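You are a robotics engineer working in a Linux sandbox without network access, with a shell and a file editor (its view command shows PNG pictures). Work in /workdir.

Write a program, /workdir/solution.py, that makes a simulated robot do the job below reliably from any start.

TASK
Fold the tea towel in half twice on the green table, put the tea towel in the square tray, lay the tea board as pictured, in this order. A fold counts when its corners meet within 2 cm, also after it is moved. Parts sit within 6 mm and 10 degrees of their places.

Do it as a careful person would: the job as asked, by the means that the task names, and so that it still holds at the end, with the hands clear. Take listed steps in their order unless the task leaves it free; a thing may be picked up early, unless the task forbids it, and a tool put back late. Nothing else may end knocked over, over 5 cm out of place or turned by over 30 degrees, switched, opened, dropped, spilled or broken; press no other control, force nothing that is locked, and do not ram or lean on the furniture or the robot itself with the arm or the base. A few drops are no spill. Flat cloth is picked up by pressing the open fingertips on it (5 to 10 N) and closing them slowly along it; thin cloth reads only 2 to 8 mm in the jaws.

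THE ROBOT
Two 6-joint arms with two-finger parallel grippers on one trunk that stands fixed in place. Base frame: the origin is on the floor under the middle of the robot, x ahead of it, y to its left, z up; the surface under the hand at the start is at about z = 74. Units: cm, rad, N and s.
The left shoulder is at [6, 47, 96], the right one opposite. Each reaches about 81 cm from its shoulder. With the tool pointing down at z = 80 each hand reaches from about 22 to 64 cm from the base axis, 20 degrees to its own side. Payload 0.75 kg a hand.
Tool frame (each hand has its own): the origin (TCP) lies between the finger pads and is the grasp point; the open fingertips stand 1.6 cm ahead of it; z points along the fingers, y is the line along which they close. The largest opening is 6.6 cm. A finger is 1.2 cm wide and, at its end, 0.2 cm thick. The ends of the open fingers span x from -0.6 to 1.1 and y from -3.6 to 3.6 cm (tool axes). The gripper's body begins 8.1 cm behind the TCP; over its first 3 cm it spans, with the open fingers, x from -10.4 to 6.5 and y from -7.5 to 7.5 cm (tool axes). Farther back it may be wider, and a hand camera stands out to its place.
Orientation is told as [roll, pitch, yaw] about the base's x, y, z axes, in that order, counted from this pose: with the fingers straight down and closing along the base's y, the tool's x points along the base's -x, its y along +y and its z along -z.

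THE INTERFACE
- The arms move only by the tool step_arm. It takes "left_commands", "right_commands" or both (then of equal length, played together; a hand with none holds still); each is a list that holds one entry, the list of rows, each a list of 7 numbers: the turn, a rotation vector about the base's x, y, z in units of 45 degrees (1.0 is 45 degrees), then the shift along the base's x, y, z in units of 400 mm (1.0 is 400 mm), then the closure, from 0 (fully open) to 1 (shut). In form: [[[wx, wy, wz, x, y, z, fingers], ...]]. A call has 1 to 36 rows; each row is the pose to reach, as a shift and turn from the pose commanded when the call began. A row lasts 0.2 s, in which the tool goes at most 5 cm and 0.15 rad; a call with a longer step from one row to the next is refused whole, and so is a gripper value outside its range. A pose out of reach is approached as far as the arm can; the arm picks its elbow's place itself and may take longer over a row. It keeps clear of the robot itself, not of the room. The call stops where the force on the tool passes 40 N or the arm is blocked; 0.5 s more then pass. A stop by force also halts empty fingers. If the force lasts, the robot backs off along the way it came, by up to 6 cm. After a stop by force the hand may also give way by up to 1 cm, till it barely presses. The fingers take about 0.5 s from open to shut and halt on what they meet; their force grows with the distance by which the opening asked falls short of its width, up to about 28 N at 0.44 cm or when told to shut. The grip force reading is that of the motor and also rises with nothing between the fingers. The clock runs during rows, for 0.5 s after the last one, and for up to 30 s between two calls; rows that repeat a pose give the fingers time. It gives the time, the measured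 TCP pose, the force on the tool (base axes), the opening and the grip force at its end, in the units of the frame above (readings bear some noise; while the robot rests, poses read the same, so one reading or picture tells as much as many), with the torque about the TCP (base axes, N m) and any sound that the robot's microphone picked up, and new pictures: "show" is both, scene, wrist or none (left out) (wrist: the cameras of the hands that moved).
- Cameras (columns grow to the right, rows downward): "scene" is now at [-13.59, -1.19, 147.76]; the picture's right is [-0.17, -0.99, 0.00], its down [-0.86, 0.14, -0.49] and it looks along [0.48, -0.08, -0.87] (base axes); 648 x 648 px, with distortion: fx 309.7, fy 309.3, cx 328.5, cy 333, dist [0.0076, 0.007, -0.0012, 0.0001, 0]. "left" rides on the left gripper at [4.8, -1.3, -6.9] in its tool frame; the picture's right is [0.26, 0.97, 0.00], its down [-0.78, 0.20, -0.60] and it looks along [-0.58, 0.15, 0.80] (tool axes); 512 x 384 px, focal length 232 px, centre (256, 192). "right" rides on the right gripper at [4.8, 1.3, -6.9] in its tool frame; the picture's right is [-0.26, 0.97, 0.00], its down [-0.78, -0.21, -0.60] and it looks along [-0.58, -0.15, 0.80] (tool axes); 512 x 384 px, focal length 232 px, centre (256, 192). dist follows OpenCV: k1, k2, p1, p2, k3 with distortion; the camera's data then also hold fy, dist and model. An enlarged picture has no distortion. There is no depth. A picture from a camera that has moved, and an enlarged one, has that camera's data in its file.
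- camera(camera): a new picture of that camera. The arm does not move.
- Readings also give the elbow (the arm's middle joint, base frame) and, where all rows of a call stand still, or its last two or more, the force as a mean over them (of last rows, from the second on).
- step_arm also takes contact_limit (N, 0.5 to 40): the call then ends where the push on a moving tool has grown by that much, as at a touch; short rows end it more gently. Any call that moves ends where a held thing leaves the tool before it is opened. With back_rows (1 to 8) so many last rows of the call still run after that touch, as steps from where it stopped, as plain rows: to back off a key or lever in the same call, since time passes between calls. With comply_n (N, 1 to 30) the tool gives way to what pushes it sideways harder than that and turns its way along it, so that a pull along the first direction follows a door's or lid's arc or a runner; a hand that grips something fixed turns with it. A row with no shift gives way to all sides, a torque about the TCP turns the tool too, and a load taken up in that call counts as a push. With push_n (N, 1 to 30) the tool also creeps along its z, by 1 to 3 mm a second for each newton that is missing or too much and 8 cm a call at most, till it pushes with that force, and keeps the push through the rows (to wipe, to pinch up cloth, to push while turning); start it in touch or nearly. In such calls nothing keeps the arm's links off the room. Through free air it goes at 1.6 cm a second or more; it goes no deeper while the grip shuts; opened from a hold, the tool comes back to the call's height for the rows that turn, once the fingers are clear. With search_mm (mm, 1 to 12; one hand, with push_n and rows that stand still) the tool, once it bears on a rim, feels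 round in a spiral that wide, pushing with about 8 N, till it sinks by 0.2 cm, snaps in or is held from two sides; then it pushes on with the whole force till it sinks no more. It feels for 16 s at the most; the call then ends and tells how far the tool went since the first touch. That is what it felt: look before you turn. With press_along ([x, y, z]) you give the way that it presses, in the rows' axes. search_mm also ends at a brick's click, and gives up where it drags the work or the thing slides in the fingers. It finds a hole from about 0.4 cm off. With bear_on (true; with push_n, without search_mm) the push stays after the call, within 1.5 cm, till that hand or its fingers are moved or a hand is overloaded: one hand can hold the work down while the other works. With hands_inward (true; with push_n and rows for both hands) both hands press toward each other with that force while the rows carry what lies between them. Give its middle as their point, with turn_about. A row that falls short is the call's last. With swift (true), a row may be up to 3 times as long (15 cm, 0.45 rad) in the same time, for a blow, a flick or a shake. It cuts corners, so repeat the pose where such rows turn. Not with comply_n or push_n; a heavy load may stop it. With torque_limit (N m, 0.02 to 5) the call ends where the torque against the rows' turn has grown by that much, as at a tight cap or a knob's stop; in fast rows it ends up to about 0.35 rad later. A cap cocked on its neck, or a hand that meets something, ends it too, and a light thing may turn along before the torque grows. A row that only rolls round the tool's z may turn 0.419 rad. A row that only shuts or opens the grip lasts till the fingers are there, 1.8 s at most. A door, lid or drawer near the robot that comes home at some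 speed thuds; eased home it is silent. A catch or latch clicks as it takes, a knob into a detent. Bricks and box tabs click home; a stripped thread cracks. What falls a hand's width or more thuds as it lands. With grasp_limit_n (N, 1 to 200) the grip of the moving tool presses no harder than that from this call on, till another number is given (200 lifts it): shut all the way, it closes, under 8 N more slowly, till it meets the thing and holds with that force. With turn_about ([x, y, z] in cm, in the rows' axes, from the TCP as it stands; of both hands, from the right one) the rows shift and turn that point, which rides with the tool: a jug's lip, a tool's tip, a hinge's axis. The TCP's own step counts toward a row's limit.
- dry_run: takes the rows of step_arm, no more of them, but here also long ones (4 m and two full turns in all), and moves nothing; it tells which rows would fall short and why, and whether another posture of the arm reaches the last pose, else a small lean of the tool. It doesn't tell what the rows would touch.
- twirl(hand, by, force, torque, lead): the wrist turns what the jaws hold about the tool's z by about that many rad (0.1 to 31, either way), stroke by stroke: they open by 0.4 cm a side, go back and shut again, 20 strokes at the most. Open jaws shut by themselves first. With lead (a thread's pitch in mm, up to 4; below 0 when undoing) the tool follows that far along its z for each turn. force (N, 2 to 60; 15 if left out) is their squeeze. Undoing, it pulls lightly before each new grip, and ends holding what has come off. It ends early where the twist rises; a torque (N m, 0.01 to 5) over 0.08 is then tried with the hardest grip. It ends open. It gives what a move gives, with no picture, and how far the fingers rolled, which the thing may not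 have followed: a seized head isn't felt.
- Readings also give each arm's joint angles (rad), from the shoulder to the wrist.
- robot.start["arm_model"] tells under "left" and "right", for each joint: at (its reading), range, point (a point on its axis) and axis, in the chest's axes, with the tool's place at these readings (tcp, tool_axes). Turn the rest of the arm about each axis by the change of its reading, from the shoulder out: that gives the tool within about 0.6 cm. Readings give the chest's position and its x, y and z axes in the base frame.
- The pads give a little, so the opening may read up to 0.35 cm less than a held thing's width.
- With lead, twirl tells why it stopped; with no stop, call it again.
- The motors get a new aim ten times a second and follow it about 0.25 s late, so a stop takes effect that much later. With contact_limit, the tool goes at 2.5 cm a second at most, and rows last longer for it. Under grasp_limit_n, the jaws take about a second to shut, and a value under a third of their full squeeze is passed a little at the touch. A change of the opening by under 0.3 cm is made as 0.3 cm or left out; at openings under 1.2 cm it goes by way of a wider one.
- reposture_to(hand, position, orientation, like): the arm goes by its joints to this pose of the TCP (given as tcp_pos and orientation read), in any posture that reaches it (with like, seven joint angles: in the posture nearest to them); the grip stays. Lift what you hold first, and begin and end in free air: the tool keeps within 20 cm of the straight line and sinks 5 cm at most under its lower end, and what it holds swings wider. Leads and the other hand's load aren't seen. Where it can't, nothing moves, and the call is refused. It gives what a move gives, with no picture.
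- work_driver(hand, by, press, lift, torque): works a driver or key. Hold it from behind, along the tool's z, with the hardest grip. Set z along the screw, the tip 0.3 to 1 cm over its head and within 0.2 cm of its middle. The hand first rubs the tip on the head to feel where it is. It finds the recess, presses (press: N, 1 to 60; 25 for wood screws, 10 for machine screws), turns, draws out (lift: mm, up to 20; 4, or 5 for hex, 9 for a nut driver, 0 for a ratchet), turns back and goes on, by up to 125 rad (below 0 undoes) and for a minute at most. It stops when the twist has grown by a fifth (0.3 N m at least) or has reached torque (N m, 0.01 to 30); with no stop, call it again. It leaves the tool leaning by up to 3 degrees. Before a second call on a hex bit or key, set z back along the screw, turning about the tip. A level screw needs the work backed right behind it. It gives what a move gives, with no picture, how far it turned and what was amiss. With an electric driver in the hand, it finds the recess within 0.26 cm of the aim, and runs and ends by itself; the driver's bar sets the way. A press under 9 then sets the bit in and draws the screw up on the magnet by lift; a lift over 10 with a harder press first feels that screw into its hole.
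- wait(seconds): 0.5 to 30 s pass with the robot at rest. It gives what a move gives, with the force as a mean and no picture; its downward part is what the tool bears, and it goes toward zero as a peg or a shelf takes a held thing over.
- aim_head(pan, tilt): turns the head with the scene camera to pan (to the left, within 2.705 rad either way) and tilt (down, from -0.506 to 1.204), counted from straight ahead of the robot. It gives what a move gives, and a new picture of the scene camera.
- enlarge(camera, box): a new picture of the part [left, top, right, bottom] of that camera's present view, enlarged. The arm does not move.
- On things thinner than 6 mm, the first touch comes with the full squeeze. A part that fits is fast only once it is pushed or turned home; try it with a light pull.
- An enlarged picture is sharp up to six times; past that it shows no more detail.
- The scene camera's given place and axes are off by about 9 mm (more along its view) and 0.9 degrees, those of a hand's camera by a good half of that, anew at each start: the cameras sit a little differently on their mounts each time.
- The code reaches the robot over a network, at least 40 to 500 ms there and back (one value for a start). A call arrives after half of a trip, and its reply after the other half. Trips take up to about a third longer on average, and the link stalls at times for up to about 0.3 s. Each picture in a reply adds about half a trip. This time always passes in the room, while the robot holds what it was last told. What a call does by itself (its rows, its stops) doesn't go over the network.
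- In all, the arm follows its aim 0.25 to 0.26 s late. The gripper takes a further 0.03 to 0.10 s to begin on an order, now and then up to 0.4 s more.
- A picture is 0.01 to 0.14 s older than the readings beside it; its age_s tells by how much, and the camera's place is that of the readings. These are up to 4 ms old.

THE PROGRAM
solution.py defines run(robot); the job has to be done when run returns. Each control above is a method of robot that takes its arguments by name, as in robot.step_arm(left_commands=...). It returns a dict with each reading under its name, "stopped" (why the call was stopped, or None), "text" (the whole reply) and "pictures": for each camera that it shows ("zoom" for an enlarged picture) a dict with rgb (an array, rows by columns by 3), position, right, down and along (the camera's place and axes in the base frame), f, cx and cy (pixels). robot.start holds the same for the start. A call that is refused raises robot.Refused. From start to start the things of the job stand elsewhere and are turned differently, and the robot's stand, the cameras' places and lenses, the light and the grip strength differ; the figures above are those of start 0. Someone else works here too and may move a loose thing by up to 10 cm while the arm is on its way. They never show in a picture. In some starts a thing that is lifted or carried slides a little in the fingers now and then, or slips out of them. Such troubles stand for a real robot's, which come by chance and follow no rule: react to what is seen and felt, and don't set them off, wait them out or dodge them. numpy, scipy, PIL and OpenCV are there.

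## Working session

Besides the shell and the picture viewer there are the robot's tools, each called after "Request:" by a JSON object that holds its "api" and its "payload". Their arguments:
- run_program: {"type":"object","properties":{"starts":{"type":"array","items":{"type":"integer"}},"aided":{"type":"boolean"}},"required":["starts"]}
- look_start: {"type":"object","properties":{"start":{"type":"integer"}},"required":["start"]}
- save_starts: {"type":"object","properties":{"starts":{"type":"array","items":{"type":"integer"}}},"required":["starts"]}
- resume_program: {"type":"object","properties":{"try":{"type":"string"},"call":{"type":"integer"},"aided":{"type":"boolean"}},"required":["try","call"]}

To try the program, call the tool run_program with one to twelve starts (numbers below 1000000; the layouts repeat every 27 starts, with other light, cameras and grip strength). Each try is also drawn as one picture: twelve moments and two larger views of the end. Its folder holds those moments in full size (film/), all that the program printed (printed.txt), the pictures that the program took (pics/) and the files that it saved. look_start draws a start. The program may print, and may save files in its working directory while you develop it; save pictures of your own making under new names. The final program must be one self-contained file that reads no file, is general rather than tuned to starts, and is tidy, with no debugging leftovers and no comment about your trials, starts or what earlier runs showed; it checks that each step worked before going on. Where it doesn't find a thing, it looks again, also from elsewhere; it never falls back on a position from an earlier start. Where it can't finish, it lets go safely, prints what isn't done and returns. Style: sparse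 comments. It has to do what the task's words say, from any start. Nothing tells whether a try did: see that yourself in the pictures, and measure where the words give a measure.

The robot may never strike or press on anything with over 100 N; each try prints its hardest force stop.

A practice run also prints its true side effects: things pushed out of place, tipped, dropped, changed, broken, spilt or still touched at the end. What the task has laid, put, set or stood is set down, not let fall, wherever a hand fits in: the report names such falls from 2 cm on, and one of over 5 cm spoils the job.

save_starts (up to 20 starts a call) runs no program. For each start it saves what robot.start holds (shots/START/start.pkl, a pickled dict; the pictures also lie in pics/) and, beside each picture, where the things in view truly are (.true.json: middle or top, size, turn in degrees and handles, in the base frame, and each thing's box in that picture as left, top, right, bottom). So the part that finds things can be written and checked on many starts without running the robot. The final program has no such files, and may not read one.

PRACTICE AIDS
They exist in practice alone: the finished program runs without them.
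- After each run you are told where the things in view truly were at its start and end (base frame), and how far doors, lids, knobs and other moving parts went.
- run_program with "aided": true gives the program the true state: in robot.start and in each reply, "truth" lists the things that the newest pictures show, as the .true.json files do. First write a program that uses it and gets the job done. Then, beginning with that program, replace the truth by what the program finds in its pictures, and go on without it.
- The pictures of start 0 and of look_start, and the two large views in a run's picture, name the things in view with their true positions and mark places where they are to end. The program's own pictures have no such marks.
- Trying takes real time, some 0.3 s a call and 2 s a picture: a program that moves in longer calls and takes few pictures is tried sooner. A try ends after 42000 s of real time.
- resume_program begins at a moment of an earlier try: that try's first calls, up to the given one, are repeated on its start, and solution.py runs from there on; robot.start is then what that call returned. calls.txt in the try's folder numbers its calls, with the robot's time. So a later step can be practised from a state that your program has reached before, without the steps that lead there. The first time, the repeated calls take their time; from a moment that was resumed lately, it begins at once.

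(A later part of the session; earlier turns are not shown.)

```bash
cd /workdir && cat src/h_folder.py | tail -n +480; cat src/i_main.py
```

```text
    def smooth(self, cloth, tried):
        """Pull the ends of a side apart that lie too near to each other; tells whether there is such a side."""
        ends = cloth.ends.copy()
        ends[cloth.ears] = cloth.corners[cloth.ears]
        points = ends + (2.2 + 2 * np.isin(range(4), cloth.ears))[:, None] * unit(cloth.middle - ends)
        touches = [{hand: self.touches(hand, point)[:12] for hand in HANDS} for point in points]
        plans = []
        for first, second in permutations(range(4), 2):
            slack = TOWEL - min(norm(ends[first] - ends[second]), norm(cloth.corners[first] - cloth.corners[second]) + 0.2)
            outward, side = unit(points[first] - points[second]), frozenset((first, second))
            if (first - second) % 2 == 0 or not 1.25 + 0.25 * bool(cloth.ears) < slack < tried.get(side, np.inf) - 0.3:
                continue
            for cost, grips in islice(together(touches[first]["left"], touches[second]["right"], 4.0), int(outward[1] > -0.5)):
                shifts = {hand: sense * (slack / 2 + 1.3) * outward for hand, sense in SIDE.items()}
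                plans.append((0.3 * cost - slack, side, slack, grips, shifts))
            for hand in HANDS if slack > 1.5 else ():
                for cost, grip in touches[first][hand][:1]:
                    plans.append((6 + 0.3 * cost - 0.5 * (outward @ AHEAD), side, slack, {hand: grip}, {hand: min(slack + 1, 6) * outward}))
        for _, side, slack, grips, shifts in sorted(plans, key=lambda plan: plan[0]):
            if self.effort([{hand: replace(grip, xy=grip.xy + 0.6 * shifts[hand]).pose() for hand, grip in grips.items()}], 0.8) < np.inf:
                tried[side] = slack
                self.slide(grips, shifts)
                return True
        return False

    def rub(self, cloth, ear):
        """Roll out a corner that is turned over on top, while the other hand holds the towel down."""
        corner = cloth.corners[ear]
        outward, lack = unit(corner - cloth.middle), norm(cloth.outline - corner).min()
        shift = (2 * lack + 1) * outward
        plans = []
        for hand, turned in product(HANDS, (0.0, -0.3, 0.3)):
            start, pin = corner - (2 * lack - 0.3) * outward, corner - 25 * heading(angle_of(outward) + turned)
            ways = {hand: [(cost + self.effort([{hand: replace(grip, xy=start + 0.7 * shift).pose()}], 0.8), grip)
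                           for cost, grip in self.touches(hand, start)[:25]], other(hand): self.touches(other(hand), pin)[:12]}
            plans += [(cost + 3 * abs(turned), hand, grips) for cost, grips in islice(together(**ways, gap=4.0), 1) if cost < np.inf]
        for _, hand, grips in sorted(plans, key=lambda plan: plan[0])[:1]:
            self.slide(grips, {hand: shift, other(hand): np.zeros(2)})
        return bool(plans)

    def cure(self, cloth, tried):
        """Do something against the flaws of the open towel; tells whether anything was left to try."""
        if self.smooth(cloth, tried):
            return True
        for ear in cloth.ears:
            if ear not in tried and "comb" not in tried:
                tried[ear] = 0
                if self.rub(cloth, ear):
                    return True
        if "comb" in tried or not self.comb(cloth):
            return False
        tried.clear()
        tried["comb"] = 0
        return True

    def drag(self, points, shifts):
        """Slide the whole towel by a point for each hand; tells whether the hands reach that."""
        def reachable(hand, point, way):
            ways = [(cost + self.effort([{hand: replace(grip, xy=point + shift).pose()} for shift in way], 0.8), grip)
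                    for cost, grip in self.touches(hand, point)[:25]]
            return [way for way in ways if way[0] < np.inf]

        for _, grips in islice(together(*map(reachable, HANDS, points, shifts)), 1):
            self.slide(grips, dict(zip(HANDS, shifts)))
            return True
        return False

    def swivel(self, cloth, sense):
        """Give the towel a quarter turn on the spot."""
        for share in (0.72, 0.6, 0.5):
            arms = share * (cloth.corners[[3, 1] if sense > 0 else [0, 2]] - cloth.middle)
            angles = angle_of(arms)[:, None] + sense * np.linspace(0, np.pi / 2, 6)[1:]
            if self.drag(cloth.middle + arms, norm(arms)[:, None, None] * heading(angles) - arms[:, None]):
                return True
        return False

    def comb(self, cloth):
        """Slide a hem out over the table's edge and back: the edge turns out a corner that is tucked under."""
        if not cloth.ears or min(cloth.ears) > 1 and not self.swivel(cloth, 1 if 3 in cloth.ears else -1):
            return False
        if min(cloth.ears) > 1:
            cloth = self.prepare()
        near, far = cloth.corners[:2], cloth.corners[:1:-1]
        way = min(max(x + 3.8 - self.scene.front_edge(y) for x, y in near[[k for k in cloth.ears if k < 2] or [0, 1]]), 16)
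        sides = [blend(near, near[::-1], 0.15), blend(far, far[::-1], 0.15)]
        if any(self.drag(blend(*sides, part), [[-way * AHEAD]] * 2) for part in (0.25, 0.35, 0.45)):
            cloth = self.prepare()
            far = cloth.outline[[np.argmax(cloth.outline @ [1, side]) for side in (1, -1)]]
            self.drag(far + 5 * unit(cloth.middle - far), [[(self.place[0] + 9.7 - far[:, 0].mean() + 3.5) * AHEAD]] * 2)
        return True

    def lies_flat(self, cloth, leniency):
        if cloth.area < 0.9 * TOWEL ** 2 or cloth.ears and leniency < 2:
            return False
        _, stray, lack = cloth.flaws(TOWEL, TOWEL)
        slack = TOWEL - sum(norm(points - np.roll(points, 1, 0)) for points in (cloth.ends, cloth.corners)) / 2
        return slack.max() < 1.3 * leniency and stray < 1.2 * leniency and lack < 1.3 * leniency

    def retrieve(self, cloth):
        """Take the towel back out of the tray."""
        floor = TRAY_FLOOR
        ways = [way for part in (0.0, 0.25) for point in blend(cloth.middle, cloth.corners, part)
                for way in self.grips_at("left", point, bearing("left", point), (0.0, -0.6, 0.6), floor=floor)[:1]]
        if not ways:
            raise Trouble("the towel is out of reach")
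        grip = min(ways, key=lambda way: way[0])[1]
        if self.pinch({"left": grip}, 3.6):
            self.lift([{"left": grip.pose(3)}, {"left": holding("left", grip.xy, 30, grip.yaw, grip.lean)}])
        self.put_down()

    def spread(self):
        cloth = self.prepare()
        for _ in range(3):
            if within(self.scene.tray, TRAY_SIZE, cloth.middle):
                self.retrieve(cloth)
                cloth = self.prepare()
        if cloth.area < 0.6 * TOWEL ** 2 and self.fetch(cloth):
            cloth = self.prepare()
        for attempt in range(10):
            tried = {}
            for _ in range(7):
                if self.lies_flat(cloth, 1 + 0.1 * attempt) or not cloth.is_open or not self.cure(cloth, tried):
                    break
                cloth = self.prepare()
            if self.lies_flat(cloth, 1.35 + 0.1 * attempt):
                return cloth
            plan = self.plan_spreading(cloth, bool(cloth.ears) and "comb" in tried, 8.0 * np.clip(attempt - 1, 0, 2))
            if plan:
                self.spread_by_two(cloth, *plan)
            else:
                self.spread_by_one(cloth, attempt)
            cloth = self.prepare()
        raise Trouble("the towel could not be spread")

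    # ------------------------------------------------------------ folding

    def halving(self, grips, span, strip, far, bow, tilt):
        """Lift the towel by its middle line, turn that till one hand is ahead and lay both halves down to its left."""
        near, left = other(far), left_of(heading(strip[2]))
        centre, chord = (grips[near].xy + grips[far].xy) / 2, grips[far].xy - grips[near].xy

        def step(xy, height, part, back=0.0):
            yaw = blend(angle_of(chord), strip[2], part)
            return {hand: holding(hand, xy + SIDE[hand] * SIDE[far] * span / 2 * heading(yaw), height, yaw,
                                  blend(grips[hand].lean, bow * (hand == near) * heading(yaw), part) + back * left)
                    for hand in HANDS}

        lift = [step(centre, height, 0) for height in (3, 10, 16.5)]
        lift += [step(blend(centre, strip[:2] + 14.5 * left, part), 16.5, part) for part in (*np.linspace(0.1, 1, 10), 1, 1)]
        stroke = ((13, 14.5, 0), (3.5, 10.2, 0.2), (-1, 6.4, 0.6), (-5, 3, 1), (-6.1, 1.0, 1))
        return lift, [step(strip[:2] + y * left, height, 1, share * tilt) for y, height, share in stroke]

    def plan_halving(self, cloth, far):
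        """The cost, the grips and the way of the first fold; the strip comes to lie at its place if there is room."""
        middles, across = cloth.middle_line()
        ways = {hand: self.grips_at(hand, middle + 1.9 * SIDE[hand] * across + (0.25 - 0.15 * SIDE[far]) * left_of(across),
                                    angle_of(-SIDE[far] * across), (0.0, -0.15, 0.15)) for hand, middle in zip(HANDS, middles)}
        strips = []
        for shift, slant in product(Grid((-1.5, -7.5), (6.5, 5), 1.5).xy.reshape(-1, 2), (0.0, -0.25, -0.5)):
            strip, off = np.append(self.strip + shift, slant), norm(shift) - 10 * slant
            swept = np.append(on_board(strip, np.array([0, 3.0])), slant)
            strips.append((self.crowding(swept, (TOWEL, 20)) + min(off, 2 + 0.15 * off), strip))
        best = np.inf, None, None
        for cost, grips in islice(together(**ways), 1):
            for extra, strip in sorted(strips, key=lambda way: way[0]):
                for bow, tilt in product((0.4, 0.15, 0.0), (0.6, 0.2)) if cost + extra < best[0] else ():
                    lift, lay = self.halving(grips, TOWEL - 3.5, strip, far, bow, tilt)
                    upright = sum(0.6 - min(axes[:2, 2] @ left_of(heading(strip[2])), 0.6) for _, axes in lay[-1].values())
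                    effort = self.effort(lift + lay, 3.0, 2.0) + 0.4 - bow + 1.5 * upright
                    best = cheapest([best, (cost + extra + effort, grips, (strip, far, bow, tilt))])
        return best

    def fold_once(self, cloth):
        """Fold the flat towel in half, or only slide it nearer if the hands cannot do that where it lies."""
        cost, grips, way = self.plan_halving(cloth, "right")
        if cost > 16:
            cost, grips, way = cheapest([(cost, grips, way), self.plan_halving(cloth, "left")])
        if cost == np.inf:
            return self.shift(cloth.corners, np.array([max(self.edge + TOWEL / 2 + 1, self.place[0] - 4), self.place[1]]))
        if self.pinch(grips, 3.6):
            lift, lay = self.halving(grips, self.span() + 0.6, *way)
            if self.lift(lift) and self.follow(lay, speed=1.8):
                return self.release(HANDS, 3.0, -1.3 * left_of(heading(way[0][2])))
        return self.put_down()

    def scoop(self, hand, grip, depths):
        """The cost and the lean of a grip in which a finger lies under the border at some depths."""
        best = np.inf, grip
        for pitch, cost in SCOOP_PITCHES.items():
            if cost < best[0]:
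                leant = replace(grip, pitch=pitch)
                steps = [{hand: leant.scooping(hand, depth, SCOOP_JAWS).pose()} for depth in depths]
                best = cheapest([best, (cost + self.effort(steps, SCOOP_JAWS, twist=TWIST), leant)])
        return best

    def enter(self, arches, depth):
        """Slide a finger along the table into the mouth of each arch; tells whether nothing was in the way."""
        rig = self.rig
        outside, inside = ({hand: arch.scooping(hand, way, SCOOP_JAWS) for hand, arch in arches.items()} for way in (-1.5, depth))
        self.hover(outside, SCOOP_JAWS)
        if not self.press_true(outside, 3.0):
            return False
        rig.move({hand: [(at(grip.pose()[0], rig.position(hand)[2]), None, None)] for hand, grip in inside.items()},
                 rows=7, push_n=2.0, **PRESSING)
        return self.follow([poses(inside, 0.3)], rows=2)

    def clamp(self, arches, depth, layers):
        """Close the upper fingers on the lower ones; gives where they hold, if they hold so many layers."""
        rig = self.rig
        rig.move({hand: [(*arch.scooping(hand, depth, 0.0).pose(0.4), 0.0)] for hand, arch in arches.items()}, rows=8, grasp_limit_n=200)
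        if all(0.035 + 0.073 * layers < rig.opening(hand) < 0.7 for hand in arches):
            return {hand: (rig.position(hand) + TIP * rig.axes(hand)[:, 2])[:2] for hand in arches}
        return None

    def withdraw(self, hands, slope):
        """Draw the fingers back out from under the cloth."""
        rig = self.rig
        rig.move({hand: [(rig.position(hand) + 0.4 * UP, None, 1.4)] for hand in hands}, rows=2)
        rig.move({hand: [(rig.position(hand) + 4 * at(-unit(rig.axes(hand)[:2, 2]), slope), None, None)] for hand in hands}, rows=5)
        self.leave(hands)

    def fit_turn(self, hand, grip, corners):
        """The cost and the steps of turning the end over, each changed as little as reach and room allow."""
        costs, steps = np.full(len(TURN), np.inf), TURN.copy()
        for extra, dodge in DODGES:
            poor = np.flatnonzero(costs > extra + 0.3)
            for k, pose in zip(poor, turning(hand, grip, grip.xy, corners, TURN[poor] + dodge) if len(poor) else ()):
                cost = extra + self.effort([{hand: pose}], 1.0, twist=TWIST)
                if cost < costs[k]:
                    costs[k], steps[k] = cost, TURN[k] + dodge
        return costs.max(), steps

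    def pages(self, hand, corners):
        """A hand's ways to do its part in the second fold, with their costs."""
        side = SIDE[hand]
        near, far = corners[[0, 3] if hand == "left" else [1, 2]]
        inward = side * left_of(unit(near - far))
        middle, end = (xy + RIDGE_INSET * inward for xy in ((near + far) / 2, near + FLAP * unit(far - near)))
        ending = np.inf, None, None
        for skew in (0.04, 0.2, 0.35, 0.5):
            cost, grip = self.scoop(hand, Grip(end, angle_of(inward) - side * skew), [2.2])
            if cost + 5 * skew < ending[0]:
                turn_cost, steps = self.fit_turn(hand, grip, corners)
                ending = cheapest([ending, (cost + 5 * skew + turn_cost, grip, steps)])
        ways = []
        for skew in (0.0, 0.15, 0.3) if ending[0] < np.inf else ():
            cost, entry = self.scoop(hand, Grip(middle, angle_of(inward) + side * skew), [-1.5, 2.2])
            for gather in (replace(entry, pitch=pitch) for pitch in (0.5, 0.57, 0.65, 0.73, 0.81, 0.9)):
                ways.append((ending[0] + cost + 6 * skew + 2 * abs(gather.pitch - 0.7) + self.effort([{hand: gather.pose()}], JAW, twist=TWIST),
                             Page(gather, entry, *ending[1:])))
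        return [way for way in ways if way[0] < np.inf]

    def plan_turning(self, corners):
        """The cost of the second fold and each hand's part in it."""
        pairs = ((a + b, {"left": one, "right": two}) for (a, one), (b, two) in product(*(self.pages(hand, corners) for hand in HANDS)))
        for cost, pages in sorted(pairs, key=lambda pair: pair[0]):
            if hand_gap(poses({hand: page.gather for hand, page in pages.items()})) > 1.5:
                left, right = (page.sweep(hand, corners) for hand, page in pages.items())
                if all(hand_gap(dict(zip(HANDS, pair))) > 1.0 for pair in (*zip(left, right), (left[3], right[2]))):
                    return cost, pages
        return np.inf, None

    def shift(self, corners, middle):
        """Slide the folded towel till it lies straight with its middle at a place; tells whether it was moved."""
        centre, along = corners.mean(0), corners[2:].mean(0) - corners[:2].mean(0)
        if norm(middle - centre) + abs(along[1]) / 2 < 0.9:
            return False
        arm, lead = max(norm(along) / 2 - 5.5, 4.0), 2 * unit(middle - centre)
        for direction in heading(np.pi + np.array([-0.3, 0.3, np.pi - 0.3] if arm > 4 else [-0.8, -1.6, 0.0])):
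            points = lead + arm * np.array([direction, -direction])
            if self.drag(centre + points, (middle + points @ rz(angle_of(along))[:2, :2] - centre - points)[:, None]):
                return True
        return False

    def take_end(self, pages):
        """Get a finger under both layers on each side and clamp the near end; gives where the hands hold.

        One hand holds the towel while the finger of the other runs along under its border.
        """
        arches = self.gather({hand: page.gather for hand, page in pages.items()}, V["narrow"])
        if not (arches and self.follow([poses(arches, 3.5)], rows=3)):
            return None
        entries = {hand: replace(page.entry, xy=arches[hand].xy) for hand, page in pages.items()}
        if not (self.enter(entries, V["depth"]) and self.clamp({"right": entries["right"]}, V["depth"], 2)):
            return None
        starts = {}
        for hand in HANDS:
            entry, end = (grip.scooping(hand, V["depth"], SCOOP_JAWS).pose(0.3) for grip in (entries[hand], pages[hand].end))
            self.rig.go(hand, *entry, SCOOP_JAWS, rows=4)
            self.rig.go(hand, *end, speed=0.8, spin=0.06)
            held = self.clamp({hand: pages[hand].end}, V["depth"], 2)
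            if not held:
                return None
            starts.update(held)
        return starts

    def fold_again(self, cloth, tolerance):
        """Lay the near end on the far one, or only slide the towel to its place if that makes it much easier."""
        corners = np.array([*cloth.end(-1), *cloth.end(1)[::-1]])
        cost, pages = self.plan_turning(corners)
        if cost > self.plan_turning(folded(self.strip, TOWEL))[0] + tolerance and self.shift(corners, self.strip) or not pages:
            return None
        starts = self.take_end(pages)
        if starts:
            cloth, ahead = self.look(corners), unit(corners[2:].mean(0) - corners[:2].mean(0))
            near, far = (cloth.beyond(end.mean(0), sense * ahead) for end, sense in ((corners[:2], -1), (corners[2:], 1)))
            if abs(near) < 1.8 and abs(far) < 2.2:
                corners += np.outer([-near, -near, far, far], ahead)
                ways = (turning(hand, page.end, starts[hand], corners, page.steps) for hand, page in pages.items())
                *steps, last = (dict(zip(HANDS, pair)) for pair in zip(*ways))
                if not (self.follow(steps, speed=1.8, spin=0.11) and self.follow([last], rows=4)):
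                    return self.put_down()
        return self.withdraw(HANDS, 0.35)

    def square_up(self, cloth):
        """Stretch the diagonal that makes the halves come to lie evenly on each other."""
        pair = cloth.ends[[3, 1]]
        outward, slack = unit(pair[0] - pair[1]), TOWEL * np.sqrt(2) - norm(pair[0] - pair[1])
        if norm(pair[0] - pair[1]) > norm(cloth.ends[0] - cloth.ends[2]) + 0.6:
            return False
        both = np.array([outward, -outward])
        return any(self.drag(pair - inset * both, (slack / 2 + 1.0) * both[:, None]) for inset in (3, 5, 7))

    # ------------------------------------------------------------ into the tray

    def carrying(self, grip, start, middle, spin, aside, stroke):
        """Lift the folded towel by its border, turn it and draw it out in the tray."""
        def step(xy, height, yaw):
            ways = [clamping(xy, height, yaw, pitch, -SCOOP_ROLL) for pitch in np.arange(*np.minimum([0.5 + 0.05 * height, 0.5 + 0.1 * height], [0.75, 1.35]), 0.05)]
            return {"left": min(ways, key=lambda pose: max(strain("left", *pose, TWIST), 0.5))}

        trailing = heading(angle_of(middle - start) + spin + aside)
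        end = self.scene.tray[:2] - rz(spin)[:2, :2] @ (middle - start)
        lift = [step(blend(start, middle, part), height, grip.yaw) for part, height in ((0.1, 3), (0.7, 10), (1.0, 21))]
        way = (stroke, stroke, stroke, 0.68 * stroke, 0.45 * stroke, 0.21 * stroke, 1.4, 0)
        heights = (21, 21, 15, 11.3, 8.5, 5.3, 3.0, 1.5)
        return lift, [step(end + back * trailing, height, grip.yaw + spin) for back, height in zip(way, heights)]

    def plan_taking(self, corners):
        """The cost of taking the folded towel next to its corners, the left hand's grip and that of the right, which helps."""
        across = unit(corners[2] - corners[3])
        xy = corners[3] + RIDGE_INSET * across - TRAY_FLAP * left_of(across)
        scoops = ((5 * skew, self.scoop("left", Grip(xy, angle_of(across) + skew), [-1.5, 2.4])) for skew in (0.0, 0.15, 0.3))
        cost, grip = cheapest((extra + cost, grip) for extra, (cost, grip) in scoops)
        helpers = self.grips_at("right", xy + 2.4 * heading(grip.yaw), angle_of(-across), (0.0, -0.15, 0.15), PITCHES[4:8])
        return (cost + helpers[0][0], grip, helpers[0][1]) if helpers and cost < np.inf else (np.inf, None, None)

    def plan_carrying(self, grip, corners):
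        """The cost and the way of laying the folded towel in the tray."""
        across = unit(corners[2] - corners[3])
        middle = corners[3] + TOWEL / 4 * across - 6.7 * left_of(across)
        plans = []
        for spin, aside, stroke in product(np.arange(-0.3, 1.8, 0.12), (0.0, -0.3, 0.3), (18, 15, 12)):
            way = middle, spin, aside, stroke
            lift, lay = self.carrying(grip, grip.inside("left", V["depth2"]), *way)
            fit = 1.5 * np.sin(2 * (angle_of(across) + spin - self.scene.tray[2])) ** 4 + 2 * abs(aside) + 0.2 * (18 - stroke) + 0.3 * abs(spin)
            plans.append((fit + self.effort(lift + lay, 1.4, twist=TWIST), way))
        return cheapest(plans)

    def to_tray(self, cloth, tolerance):
        """While the right hand holds an arch up, the left one takes all four layers; it lays them in the tray."""
        left, right = cloth.end(1)
        corners = np.array([*cloth.corners[:2], right, left])
        cost, grip, helper = self.plan_taking(corners)
        if cost > self.plan_taking(folded(self.square, TOWEL / 2))[0] + tolerance and self.shift(corners, self.square) or not helper:
            return None
        cost, way = self.plan_carrying(grip, corners)
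        if cost == np.inf:
            return self.porter.clear(np.where(grown(within(self.scene.tray, TRAY_SIZE, MAP.xy), 12 / MAP.step), 2, self.headroom))
        arch = self.gather({"right": helper}, V["narrow2"])
        if not arch:
            return self.leave(["right"])
        ahead = left_of(unit(right - left))
        arches = {"left": grip.moved(((arch["right"].xy - helper.xy) @ ahead) * ahead)}
        inside = self.enter(arches, V["depth2"])
        self.follow([poses(arch, 4)], rows=3)
        start = inside and self.clamp(arches, V["depth2"], 4)
        if start:
            self.rig.park(["right"])
            lift, lay = self.carrying(grip, start["left"], *way)
            if not (self.follow(lift + lay[:2], speed=2.2, spin=0.09) and self.follow(lay[2:], speed=1.8)):
                return self.put_down()
        return self.withdraw(["left"], 0.7)

    # ------------------------------------------------------------ all in turn

    def stage(self, cloth):
        """How far the towel is: 1 folded once, 2 folded twice, 3 in the tray; 0 if it is not folded neatly."""
        try:
            sides, stray, lack = cloth.flaws(TOWEL / 2, TOWEL / 2)
        except Trouble:
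            return 0
        if stray > 1.5 or lack > 1.9 or cloth.evenness() < 0.0:
            return 0
        if np.abs(sides - [0, TOWEL / 2, 0, TOWEL / 2]).max() < 1.6:
            return 1
        if np.abs(sides).max() < 2.2:
            return 2 + within(self.scene.tray, TRAY_SIZE - 13, cloth.middle)
        return 0

    def fold_and_stow(self):
        """Do one step after the other, look after each, and begin anew where the folds are not neat."""
        for _ in range(4):
            cloth = self.spread()
            if V["square"] and self.square_up(cloth):
                cloth = self.prepare()
            self.fold_once(cloth)
            attempts = {1: 0, 2: 0}
            while max(attempts.values()) < 6:
                cloth = self.prepare()
                stage = self.stage(cloth)
                if stage == 3:
                    return
                if not stage:
                    break
                attempts[stage] += 1
                (self.fold_again if stage == 1 else self.to_tray)(cloth, 4 * attempts[stage])
        raise Trouble("the towel could not be folded neatly and put in the tray")


# ---------------------------------------------------------------- the job

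HEAD_AIMS = ((-0.08, 0.87), (-0.2, 0.92), (0.03, 0.8))


def look_round(rig):
    """Calibrate on the tea board and map the table; where that fails, again with the head turned otherwise."""
    for pan, tilt in HEAD_AIMS:
        rig.park()
        rig.aim_head(pan, tilt)
        try:
            panorama = rig.raw_panorama()
            return Scene(rig, calibrate(rig, panorama), rig.calibrated("scene", panorama))
        except Trouble as trouble:
            failure = trouble
    raise failure


def give_up(rig):
    """Lower whatever a hand still grips till it touches, and let go."""
    for hand in HANDS:
        if rig.closure[hand] == 1:
            rig.go(hand, at(rig.position(hand), TABLE + 2.5), contact_limit=15)
            rig.go(hand, opening=min(JAW, rig.opening(hand) + 2), rows=3)


def run(robot):
    rig = Rig(robot)
    undone = ["fold the towel twice and put it in the tray", "lay the tea board"]
    try:
        scene = look_round(rig)
        porter = Porter(rig, scene)
        for step in (Folder(rig, scene, porter).fold_and_stow, porter.lay_board):
            step()
            undone.pop(0)
    except (Trouble, robot.Refused) as trouble:
        print(f"Not done: {'; '.join(undone)} ({trouble}).")
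        give_up(rig)
    rig.park()
```

```bash
cd /workdir && for f in runs/07[0-8]_*/log.txt; do grep -h -A1 "@ stage" $f | grep -v "^--" | paste - - | sed -E 's/A\(.*B\([^)]*\) \[/[/; s/corners \[\[.*\]\]//' | awk -v f=$(basename $(dirname $f)) '{print f, $0}' | cut -c1-170; done | grep -E "fold2|tray" | head -120
```

```text
078_start31    @ stage 1 [-0.3 14.   0.  14.9] 0.9 1.4 ev 0.55 	>>> fold2 stage 1 0.8 T-A [-0.4 -0.7] U-B [-0.5  0.4]
078_start31    @ stage 1 [-0.3 14.   0.  14.9] 1.0 1.4 ev 0.55 	>>> fold2 stage 1 0.8 T-A [-0.4 -0.7] U-B [-0.5  0.4]
078_start31    @ stage 1 [-0.2 14.   0.  14.9] 0.9 1.4 ev 0.55 	>>> fold2 stage 1 0.8 T-A [-0.4 -0.7] U-B [-0.5  0.4]
078_start31    @ stage 1 [-0.2 14.   0.  14.9] 1.0 1.4 ev 0.54 	>>> fold2 stage 1 0.8 T-A [-0.4 -0.7] U-B [-0.5  0.4]
078_start31    @ stage 1 [-0.3 14.   0.  14.9] 1.0 1.4 ev 0.55 	>>> fold2 stage 1 0.8 T-A [-0.4 -0.7] U-B [-0.5  0.4]
078_start31    @ stage 1 [-0.2 14.   0.  14.9] 1.0 1.4 ev 0.55 	>>> fold2 stage 1 0.8 T-A [-0.4 -0.7] U-B [-0.5  0.4]
078_start34    @ stage 1 [-0.2 14.1  0.2 15.4] 0.5 0.6 ev 0.74 	>>> fold2 stage 1 1.0 T-A [0.9 0.5] U-B [0.8 0.3]
078_start34    @ stage 1 [-0.2 14.1  0.2 15.4] 0.5 0.6 ev 0.74 	>>> fold2 stage 1 1.0 T-A [0.9 0.5] U-B [0.8 0.3]
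078_start34    @ stage 1 [-0.2 14.1  0.2 15.3] 0.5 0.6 ev 0.74 	>>> fold2 stage 1 1.0 T-A [0.9 0.5] U-B [0.8 0.3]
078_start34    @ stage 1 [-0.2 14.1  0.2 15.3] 0.5 0.6 ev 0.73 	>>> fold2 stage 1 1.0 T-A [0.9 0.5] U-B [0.8 0.3]
078_start34    @ stage 1 [-0.2 14.1  0.2 15.3] 0.5 0.7 ev 0.74 	>>> fold2 stage 1 1.0 T-A [0.9 0.5] U-B [0.8 0.3]
078_start34    @ stage 1 [-0.2 14.1  0.1 15.3] 0.6 0.7 ev 0.74 	>>> fold2 stage 1 1.0 T-A [0.9 0.5] U-B [0.8 0.3]
078_start40    @ stage 2 [ 0.1 -0.3  0.1 -0.1] 0.5 0.4 ev 0.27 	>>> fold2 stage 2 1.0 A(-0.3,-0.1,z0.9) T(-0.2,0.2,z0.4) U(0.0,0.0,z0.2) B(0.3,-0.1,z0.1) top 1.9
078_start40    @ stage 3 [-0.1 -0.2  0.   0.3] 0.6 0.8 ev 0.37 	>>> tray stage 3 0.7 A(0.0,0.2,z1.1) T(-0.0,0.3,z0.7) U(-0.1,-0.1,z0.6) B(0.1,-0.3,z0.6) top 3.1
078_start42    @ stage 2 [ 0.5  1.2 -0.7 -1.8] 1.0 1.5 ev 0.08 	>>> fold2 stage 2 4.3 A(-2.1,-0.3,z1.9) T(-0.2,-1.9,z1.1) U(1.5,1.1,z0.1) B(1.0,1.1,z0.1) top 4.8
078_start42    @ stage 0 [ 2.7 -4.8 19.4  3.4] 4.7 11.6 ev -0.40 	>>> tray stage 0 16.3 A(-3.9,6.8,z4.6) T(-0.5,7.3,z4.2) U(2.6,-7.6,z0.6) B(1.8,-6.4,z0.6) top 5.3
078_start46    @ stage 1 [-0.2 14.4  0.1 14.4] 0.4 0.6 ev 0.44 	>>> fold2 stage 1 0.8 T-A [-0.3  0.7] U-B [ 0.2 -0.2]
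078_start46    @ stage 1 [-0.2 14.4  0.1 14.4] 0.4 0.6 ev 0.43 	>>> fold2 stage 1 0.8 T-A [-0.3  0.7] U-B [ 0.2 -0.2]
078_start46    @ stage 1 [-0.2 14.3  0.1 14.4] 0.4 0.6 ev 0.42 	>>> fold2 stage 1 0.8 T-A [-0.3  0.7] U-B [ 0.2 -0.2]
078_start46    @ stage 1 [-0.2 14.3  0.1 14.4] 0.4 0.6 ev 0.42 	>>> fold2 stage 1 0.8 T-A [-0.3  0.7] U-B [ 0.2 -0.2]
078_start46    @ stage 1 [-0.2 14.4  0.1 14.4] 0.4 0.6 ev 0.42 	>>> fold2 stage 1 0.8 T-A [-0.3  0.7] U-B [ 0.2 -0.2]
078_start46    @ stage 1 [-0.2 14.4  0.1 14.4] 0.4 0.6 ev 0.42 	>>> fold2 stage 1 0.8 T-A [-0.3  0.7] U-B [ 0.2 -0.2]
078_start47    @ stage 1 [ 0.3 13.7 -0.4 14.5] 0.8 1.0 ev 0.57 	>>> fold2 stage 1 1.5 T-A [0.1 1.5] U-B [-0.5  0.3]
078_start47    @ stage 1 [ 0.3 13.7 -0.4 14.5] 0.8 1.0 ev 0.57 	>>> fold2 stage 1 1.5 T-A [0.1 1.5] U-B [-0.5  0.3]
078_start47    @ stage 1 [ 0.3 13.7 -0.4 14.5] 0.8 1.0 ev 0.57 	>>> fold2 stage 1 1.5 T-A [0.1 1.5] U-B [-0.5  0.3]
078_start47    @ stage 1 [ 0.3 13.7 -0.4 14.5] 0.8 1.0 ev 0.57 	>>> fold2 stage 1 1.5 T-A [0.1 1.5] U-B [-0.5  0.3]
078_start47    @ stage 1 [ 0.3 13.8 -0.4 14.5] 0.9 1.0 ev 0.57 	>>> fold2 stage 1 1.5 T-A [0.1 1.5] U-B [-0.5  0.3]
078_start47    @ stage 1 [ 0.3 13.7 -0.4 14.5] 0.8 1.0 ev 0.57 	>>> fold2 stage 1 1.5 T-A [0.1 1.5] U-B [-0.5  0.3]
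078_start66    @ stage 1 [ 0.1 14.4 -0.1 14.4] 0.5 0.8 ev 0.70 	>>> fold2 stage 1 0.9 T-A [0.  0.9] U-B [ 0.1 -0.6]
078_start66    @ stage 1 [ 0.1 14.4 -0.1 14.5] 0.4 0.7 ev 0.70 	>>> fold2 stage 1 0.9 T-A [0.  0.9] U-B [ 0.1 -0.6]
078_start66    @ stage 1 [ 0.1 14.4 -0.1 14.5] 0.4 0.7 ev 0.71 	>>> fold2 stage 1 0.9 T-A [0.  0.9] U-B [ 0.1 -0.6]
078_start66    @ stage 1 [ 0.1 14.4 -0.1 14.4] 0.4 0.7 ev 0.71 	>>> fold2 stage 1 0.9 T-A [0.  0.9] U-B [ 0.1 -0.6]
078_start66    @ stage 1 [ 0.1 14.4 -0.1 14.5] 0.4 0.7 ev 0.71 	>>> fold2 stage 1 0.9 T-A [0.  0.9] U-B [ 0.1 -0.6]
078_start66    @ stage 1 [ 0.1 14.4 -0.1 14.5] 0.4 0.7 ev 0.71 	>>> fold2 stage 1 0.9 T-A [0.  0.9] U-B [ 0.1 -0.6]
```

```bash
cd /workdir && cat src/g_cloth.py | sed -n 1,260p
```

```text
# ---------------------------------------------------------------- seeing the towel

TOWEL = 28.5
CHECK = 3.45
PACE = 0.25


def printed(u, v):
    """How dark the checks are at places on the towel, counted from its white corner."""
    first, second = (np.clip(0.5 + (0.775 - np.abs((w + 0.45) % CHECK - CHECK / 2)) / 0.2, 0, 1) for w in (u, v))
    return first + second + 1.2 * first * second


def standardised(samples):
    return unit(samples - samples.mean(-1, keepdims=True))


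def patch(along, across, step=0.2):
    return Grid((along[0], across[0]), (along[1] + 0.01, across[1] + 0.01), step).xy.reshape(-1, 2)


def crossing(first, second):
    """Where two lines meet, each given as a point and a normal."""
    return np.linalg.solve([first[1], second[1]], [first[0] @ first[1], second[0] @ second[1]])


class Cloth:
    """The towel seen from above: its outline, counter-clockwise, and where that is hem and corner."""

    def __init__(self, view, centre, floor, others, ground):
        self.grid = grid = Grid(centre[:2] - 30, centre[:2] + 30, 0.1)
        red, light, blue = np.moveaxis(grid.rectify(view, view.levels, floor + 0.1), -1, 0)
        self.ink = blue - red - light
        self.mask = towel_patch(view, grid, others, ground[MAP.index(grid.xy)], floor + 0.1)
        if not self.mask.any():
            raise Trouble("the towel is not in sight")
        contours = cv2.findContours(np.uint8(self.mask.T), cv2.RETR_EXTERNAL, cv2.CHAIN_APPROX_NONE)[0]
        points = grid.low + grid.step * max(contours, key=len)[::-1, 0]
        points = ndimage.gaussian_filter1d(points, 1.5, axis=0, mode="wrap")
        way = np.cumsum(norm(points - np.roll(points, 1, 0)))
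        self.outline = np.stack([np.interp(np.arange(way[0], way[-1], PACE), way, v) for v in points.T], 1)
        self.tangents = unit(ndimage.gaussian_filter1d(self.outline, 1 / PACE, axis=0, order=1, mode="wrap"))
        self.middle, self.area = grid.xy[self.mask].mean(0), self.mask.sum() * grid.step ** 2

    def likeness(self, origins, directions, points, patterns):
        """How well patches laid at origins along directions match each pattern, at best over small turns and shifts."""
        best = -1.0
        for angle in (-0.14, -0.07, 0.0, 0.07, 0.14):
            along = heading(angle_of(directions) + angle)[:, None]
            for shift in (-0.15, 0.0, 0.15):
                xy = origins[:, None] + points[:, :1] * along + (points[:, 1:] + shift) * left_of(along)
                seen = sample(self.ink, (xy - self.grid.low)[..., ::-1] / self.grid.step)
                best = np.maximum(best, standardised(seen) @ standardised(patterns).T)
        return best

    @cached_property
    def hems(self):
        """For each point of the outline, its likeness to the towel's white hem and to its blue one."""
        points = patch((-1.9, 1.9), (0.15, 2.95))
        u, v = points.T
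        patterns = [printed(u + phase, depth) for depth in (v, TOWEL - v) for phase in np.arange(16) * CHECK / 16]
        return self.likeness(self.outline, self.tangents, points, np.array(patterns)).reshape(-1, 2, 16).max(-1)

    @cached_property
    def tips(self):
        """The outline's sharp points as (index, turn of the outline there, likeness to a corner of the towel)."""
        arm = int(2.2 / PACE)
        onward, back = (unit(np.roll(self.outline, -k, 0) - self.outline) for k in (arm, -arm))
        bend = wrap(angle_of(onward) - angle_of(-back))
        index = np.flatnonzero((bend > 0.7) & (bend == ndimage.maximum_filter1d(bend, 2 * arm + 1, mode="wrap")))
        points = patch((0.15, 3.0), (0.15, 3.0))
        u, v = points.T
        patterns = np.array([printed(a, b) for a in (u, TOWEL - u) for b in (v, TOWEL - v)])
        along = heading(angle_of(onward + back)[index] - np.pi / 4)
        match = np.max([self.likeness(self.outline[index] + shift * along, along, points, patterns)
                        for shift in (-0.3, -0.15, 0.0)], (0, 2))
        return list(zip(index, bend[index], match))

    def pairs(self, crosswise=0.0):
        """Pairs of outline points to lift the towel by, the best first: (worth, first, second, known to be taut).

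        Points on a hem are better than points on a fold, and best if they lie on the same hem.
        Pairs that lie one ahead of the other are worth so much more as crosswise says.
        """
        count, likeness, kind = len(self.outline), self.hems.max(1), self.hems.argmax(1)
        corners, tips = (np.array([index for index, _, match in self.tips if match > least], int) for least in (0.9, 0.72))
        cramped = 4 - np.min(cdist(self.outline, self.outline[tips]), 1, initial=4)
        first, second = np.mgrid[:count:2, :count:2].reshape(2, -1)
        chord, steps = self.outline[second] - self.outline[first], (second - first) % count
        length, hem = norm(chord), np.clip((likeness - 0.72) / 0.18, 0, 1)
        askew = sum(np.abs(wrap(angle_of(self.tangents[index]) - angle_of(chord))) for index in (first, second))
        hemmed = np.cumsum(np.tile(likeness > 0.85, 2)) * PACE
        hemmed = hemmed[first + steps] - hemmed[first]
        same = ((kind[first] == kind[second]) & (steps * PACE < 27)
                & np.all((corners - first[:, None]) % count > steps[:, None], 1))
        straight = np.clip(1.2 - askew, 0, 1)
        alone = 5 * hem - 1.2 * cramped
        worth = (0.5 * np.minimum(length, 41 - length) + alone[first] + alone[second]
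                 + same * hem[first] * hem[second] * (3 + straight * (5 + 0.3 * np.minimum(hemmed, 20))))
        for start, end in zip(corners, np.roll(corners, -1)):
            whole = (end - start) % count
            if norm(self.outline[end] - self.outline[start]) > max(TOWEL - 3.5, whole * PACE - 3.5):
                worth += 6 * ((first - start) % count + steps < whole)
        worth += crosswise * unit(chord)[:, 0] ** 2
        worth[(length < 8) | (length > 26) | (2 * steps > count)] = -np.inf
        taut = same & (straight == 1) & (hemmed > length - 2)
        while worth.max(initial=-np.inf) > -np.inf:
            best = np.argmax(worth)
            yield worth[best], first[best], second[best], taut[best]
            worth[np.abs(first - first[best]) + np.abs(second - second[best]) < 2.5 / PACE] = -np.inf

    def side(self, outward, low=-0.35, high=0.35):
        """A line along part of the side that faces a direction, as a point and its outward normal."""
        ahead, aside = self.outline @ outward, self.outline @ left_of(outward)
        share = (aside - aside.min()) / np.ptp(aside) - 0.5
        facing = (share > low) & (share < high) & (self.tangents @ left_of(outward) > 0.7)
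        points = self.outline[facing & (ahead > np.max(ahead[facing], initial=-np.inf) - 3)]
        if len(points) < 6:
            raise Trouble("the towel has no straight side")
        dx, dy, x, y = cv2.fitLine(np.float32(points), cv2.DIST_L1, 0, 0.01, 0.01)[:, 0].astype(float)
        normal = np.array([dy, -dx])
        return np.array([x, y]), normal * np.sign(normal @ outward)

    @cached_property
    def corners(self):
        """Where the four sides meet: near left, near right, far right, far left."""
        yaw = wrap(4 * enclosing_box(self.outline)[0][2]) / 4
        sides = [self.side(heading(yaw + quarter * np.pi / 2)) for quarter in (1, 2, 3, 0)]
        return np.array([crossing(sides[k], sides[(k + 1) % 4]) for k in range(4)])

    def end(self, sense):
        """The left and the right corner of the near (-1) or the far (1) end, from the sides right next to them."""
        ahead = heading(wrap(4 * enclosing_box(self.outline)[0][2]) / 4)
        hem = self.side(sense * ahead, -0.42, 0.42)
        return [crossing(hem, self.side(side * left_of(ahead), *sorted(-side * sense * np.array([0.12, 0.45])))) for side in (1, -1)]

    @cached_property
    def ends(self):
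        """For each of the corners, the tip of the outline near it that is most like a corner of the towel."""
        index, _, match = map(np.array, zip(*self.tips))
        return self.outline[index[np.argmax(match - 0.08 * cdist(self.corners, self.outline[index]), 1)]]

    @property
    def is_open(self):
        """Whether it lies spread out but for some pleats."""
        return self.area > 0.76 * TOWEL ** 2 and norm(self.ends - np.roll(self.ends, 1, 0)).min() > TOWEL - 9

    @cached_property
    def ears(self):
        """The corners that are turned over."""
        if not self.is_open:
            return []
        index, _, match = map(np.array, zip(*self.tips))
        lack = cdist(self.corners, self.outline)
        return [k for k in range(4) if 0.85 < lack[k].min() < 6.5 and not np.any((match > 0.88) & (lack[k, index] < 3.5))]

    def flaws(self, width, length):
        """How far the sides differ from a rectangle's, how far the outline strays, and the worst lack at a corner."""
        corners = self.corners
        sides = np.roll(corners, -1, 0) - corners
        inside = np.min([(self.outline - corner) @ left_of(unit(side)) for corner, side in zip(corners, sides)], 0)
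        lack = [norm(self.outline - corner).min() for corner in corners]
        return norm(sides) - [width, length, width, length], np.abs(inside).max(), max(lack)

    def beyond(self, point, outward):
        """How far the side that runs near a point lies beyond it; infinite if none does."""
        ahead, aside = ((self.outline - point) @ np.c_[outward, left_of(outward)]).T
        near = ahead[(np.abs(aside) < 2.5) & (np.abs(ahead) < 4)]
        return np.median(near) if len(near) else np.inf

    def evenness(self):
        """The worst local likeness of the top face to one even pattern of checks."""
        inside = shrunk(self.mask, 12)
        ink = (self.ink - self.ink[inside].mean()) * inside
        yaw = enclosing_box(self.outline)[0][2]
        pattern = 0.0
        for axis in (yaw, yaw + np.pi / 2):
            waves = np.exp(2j * np.pi / CHECK * self.grid.xy[inside] @ heading(axis + np.arange(-0.2, 0.21, 0.02)).T)
            parts = ink[inside] @ waves
            pattern += np.real(waves * np.conj(parts))[:, np.argmax(np.abs(parts))]
        model = np.zeros(ink.shape)
        model[inside] = pattern
        both, first, second = (self.grid.ring_mean(image, 0, 2.6)[inside] for image in (ink * model, ink ** 2, model ** 2))
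        return np.min(both / np.sqrt(first * second))

    def whiteness(self, outward):
        """Near 1 if the side that faces a direction is the white hem, near -1 if the opposite one is."""
        facing = self.tangents @ left_of(outward)
        white, blue = np.maximum(self.hems - 0.75, 0).T
        return np.tanh(np.sum((white - blue) * np.sign(facing) * (np.abs(facing) > 0.9)) / 3)

    def halfway(self, near, far, inward):
        """The middle of a side: there a white stripe ends, as counted from the white hem."""
        along, shifts = unit(far - near), np.arange(-1.7, 1.71, 0.05)
        points = (near + far) / 2 + shifts[:, None] * along
        xy = points[:, None] + np.arange(0.6, 4, 0.1)[:, None] * inward
        rise = np.mean(self.grid.read(self.ink, xy + 0.15 * along) - self.grid.read(self.ink, xy - 0.15 * along), 1)
        middle = points[np.argmax((np.abs(rise) + self.whiteness(-along) * rise) * np.exp(-shifts ** 2 / 3))]
        rim = self.outline[np.argmin(norm(self.outline - middle))]
        return middle + ((rim - middle) @ inward) * inward

    def middle_line(self):
        """The middles of the left and the right side, and the direction from the one to the other."""
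        near_left, near_right, far_right, far_left = self.corners
        across = unit(near_right + far_right - near_left - far_left)
        return [self.halfway(near_left, far_left, across), self.halfway(near_right, far_right, -across)], across
```

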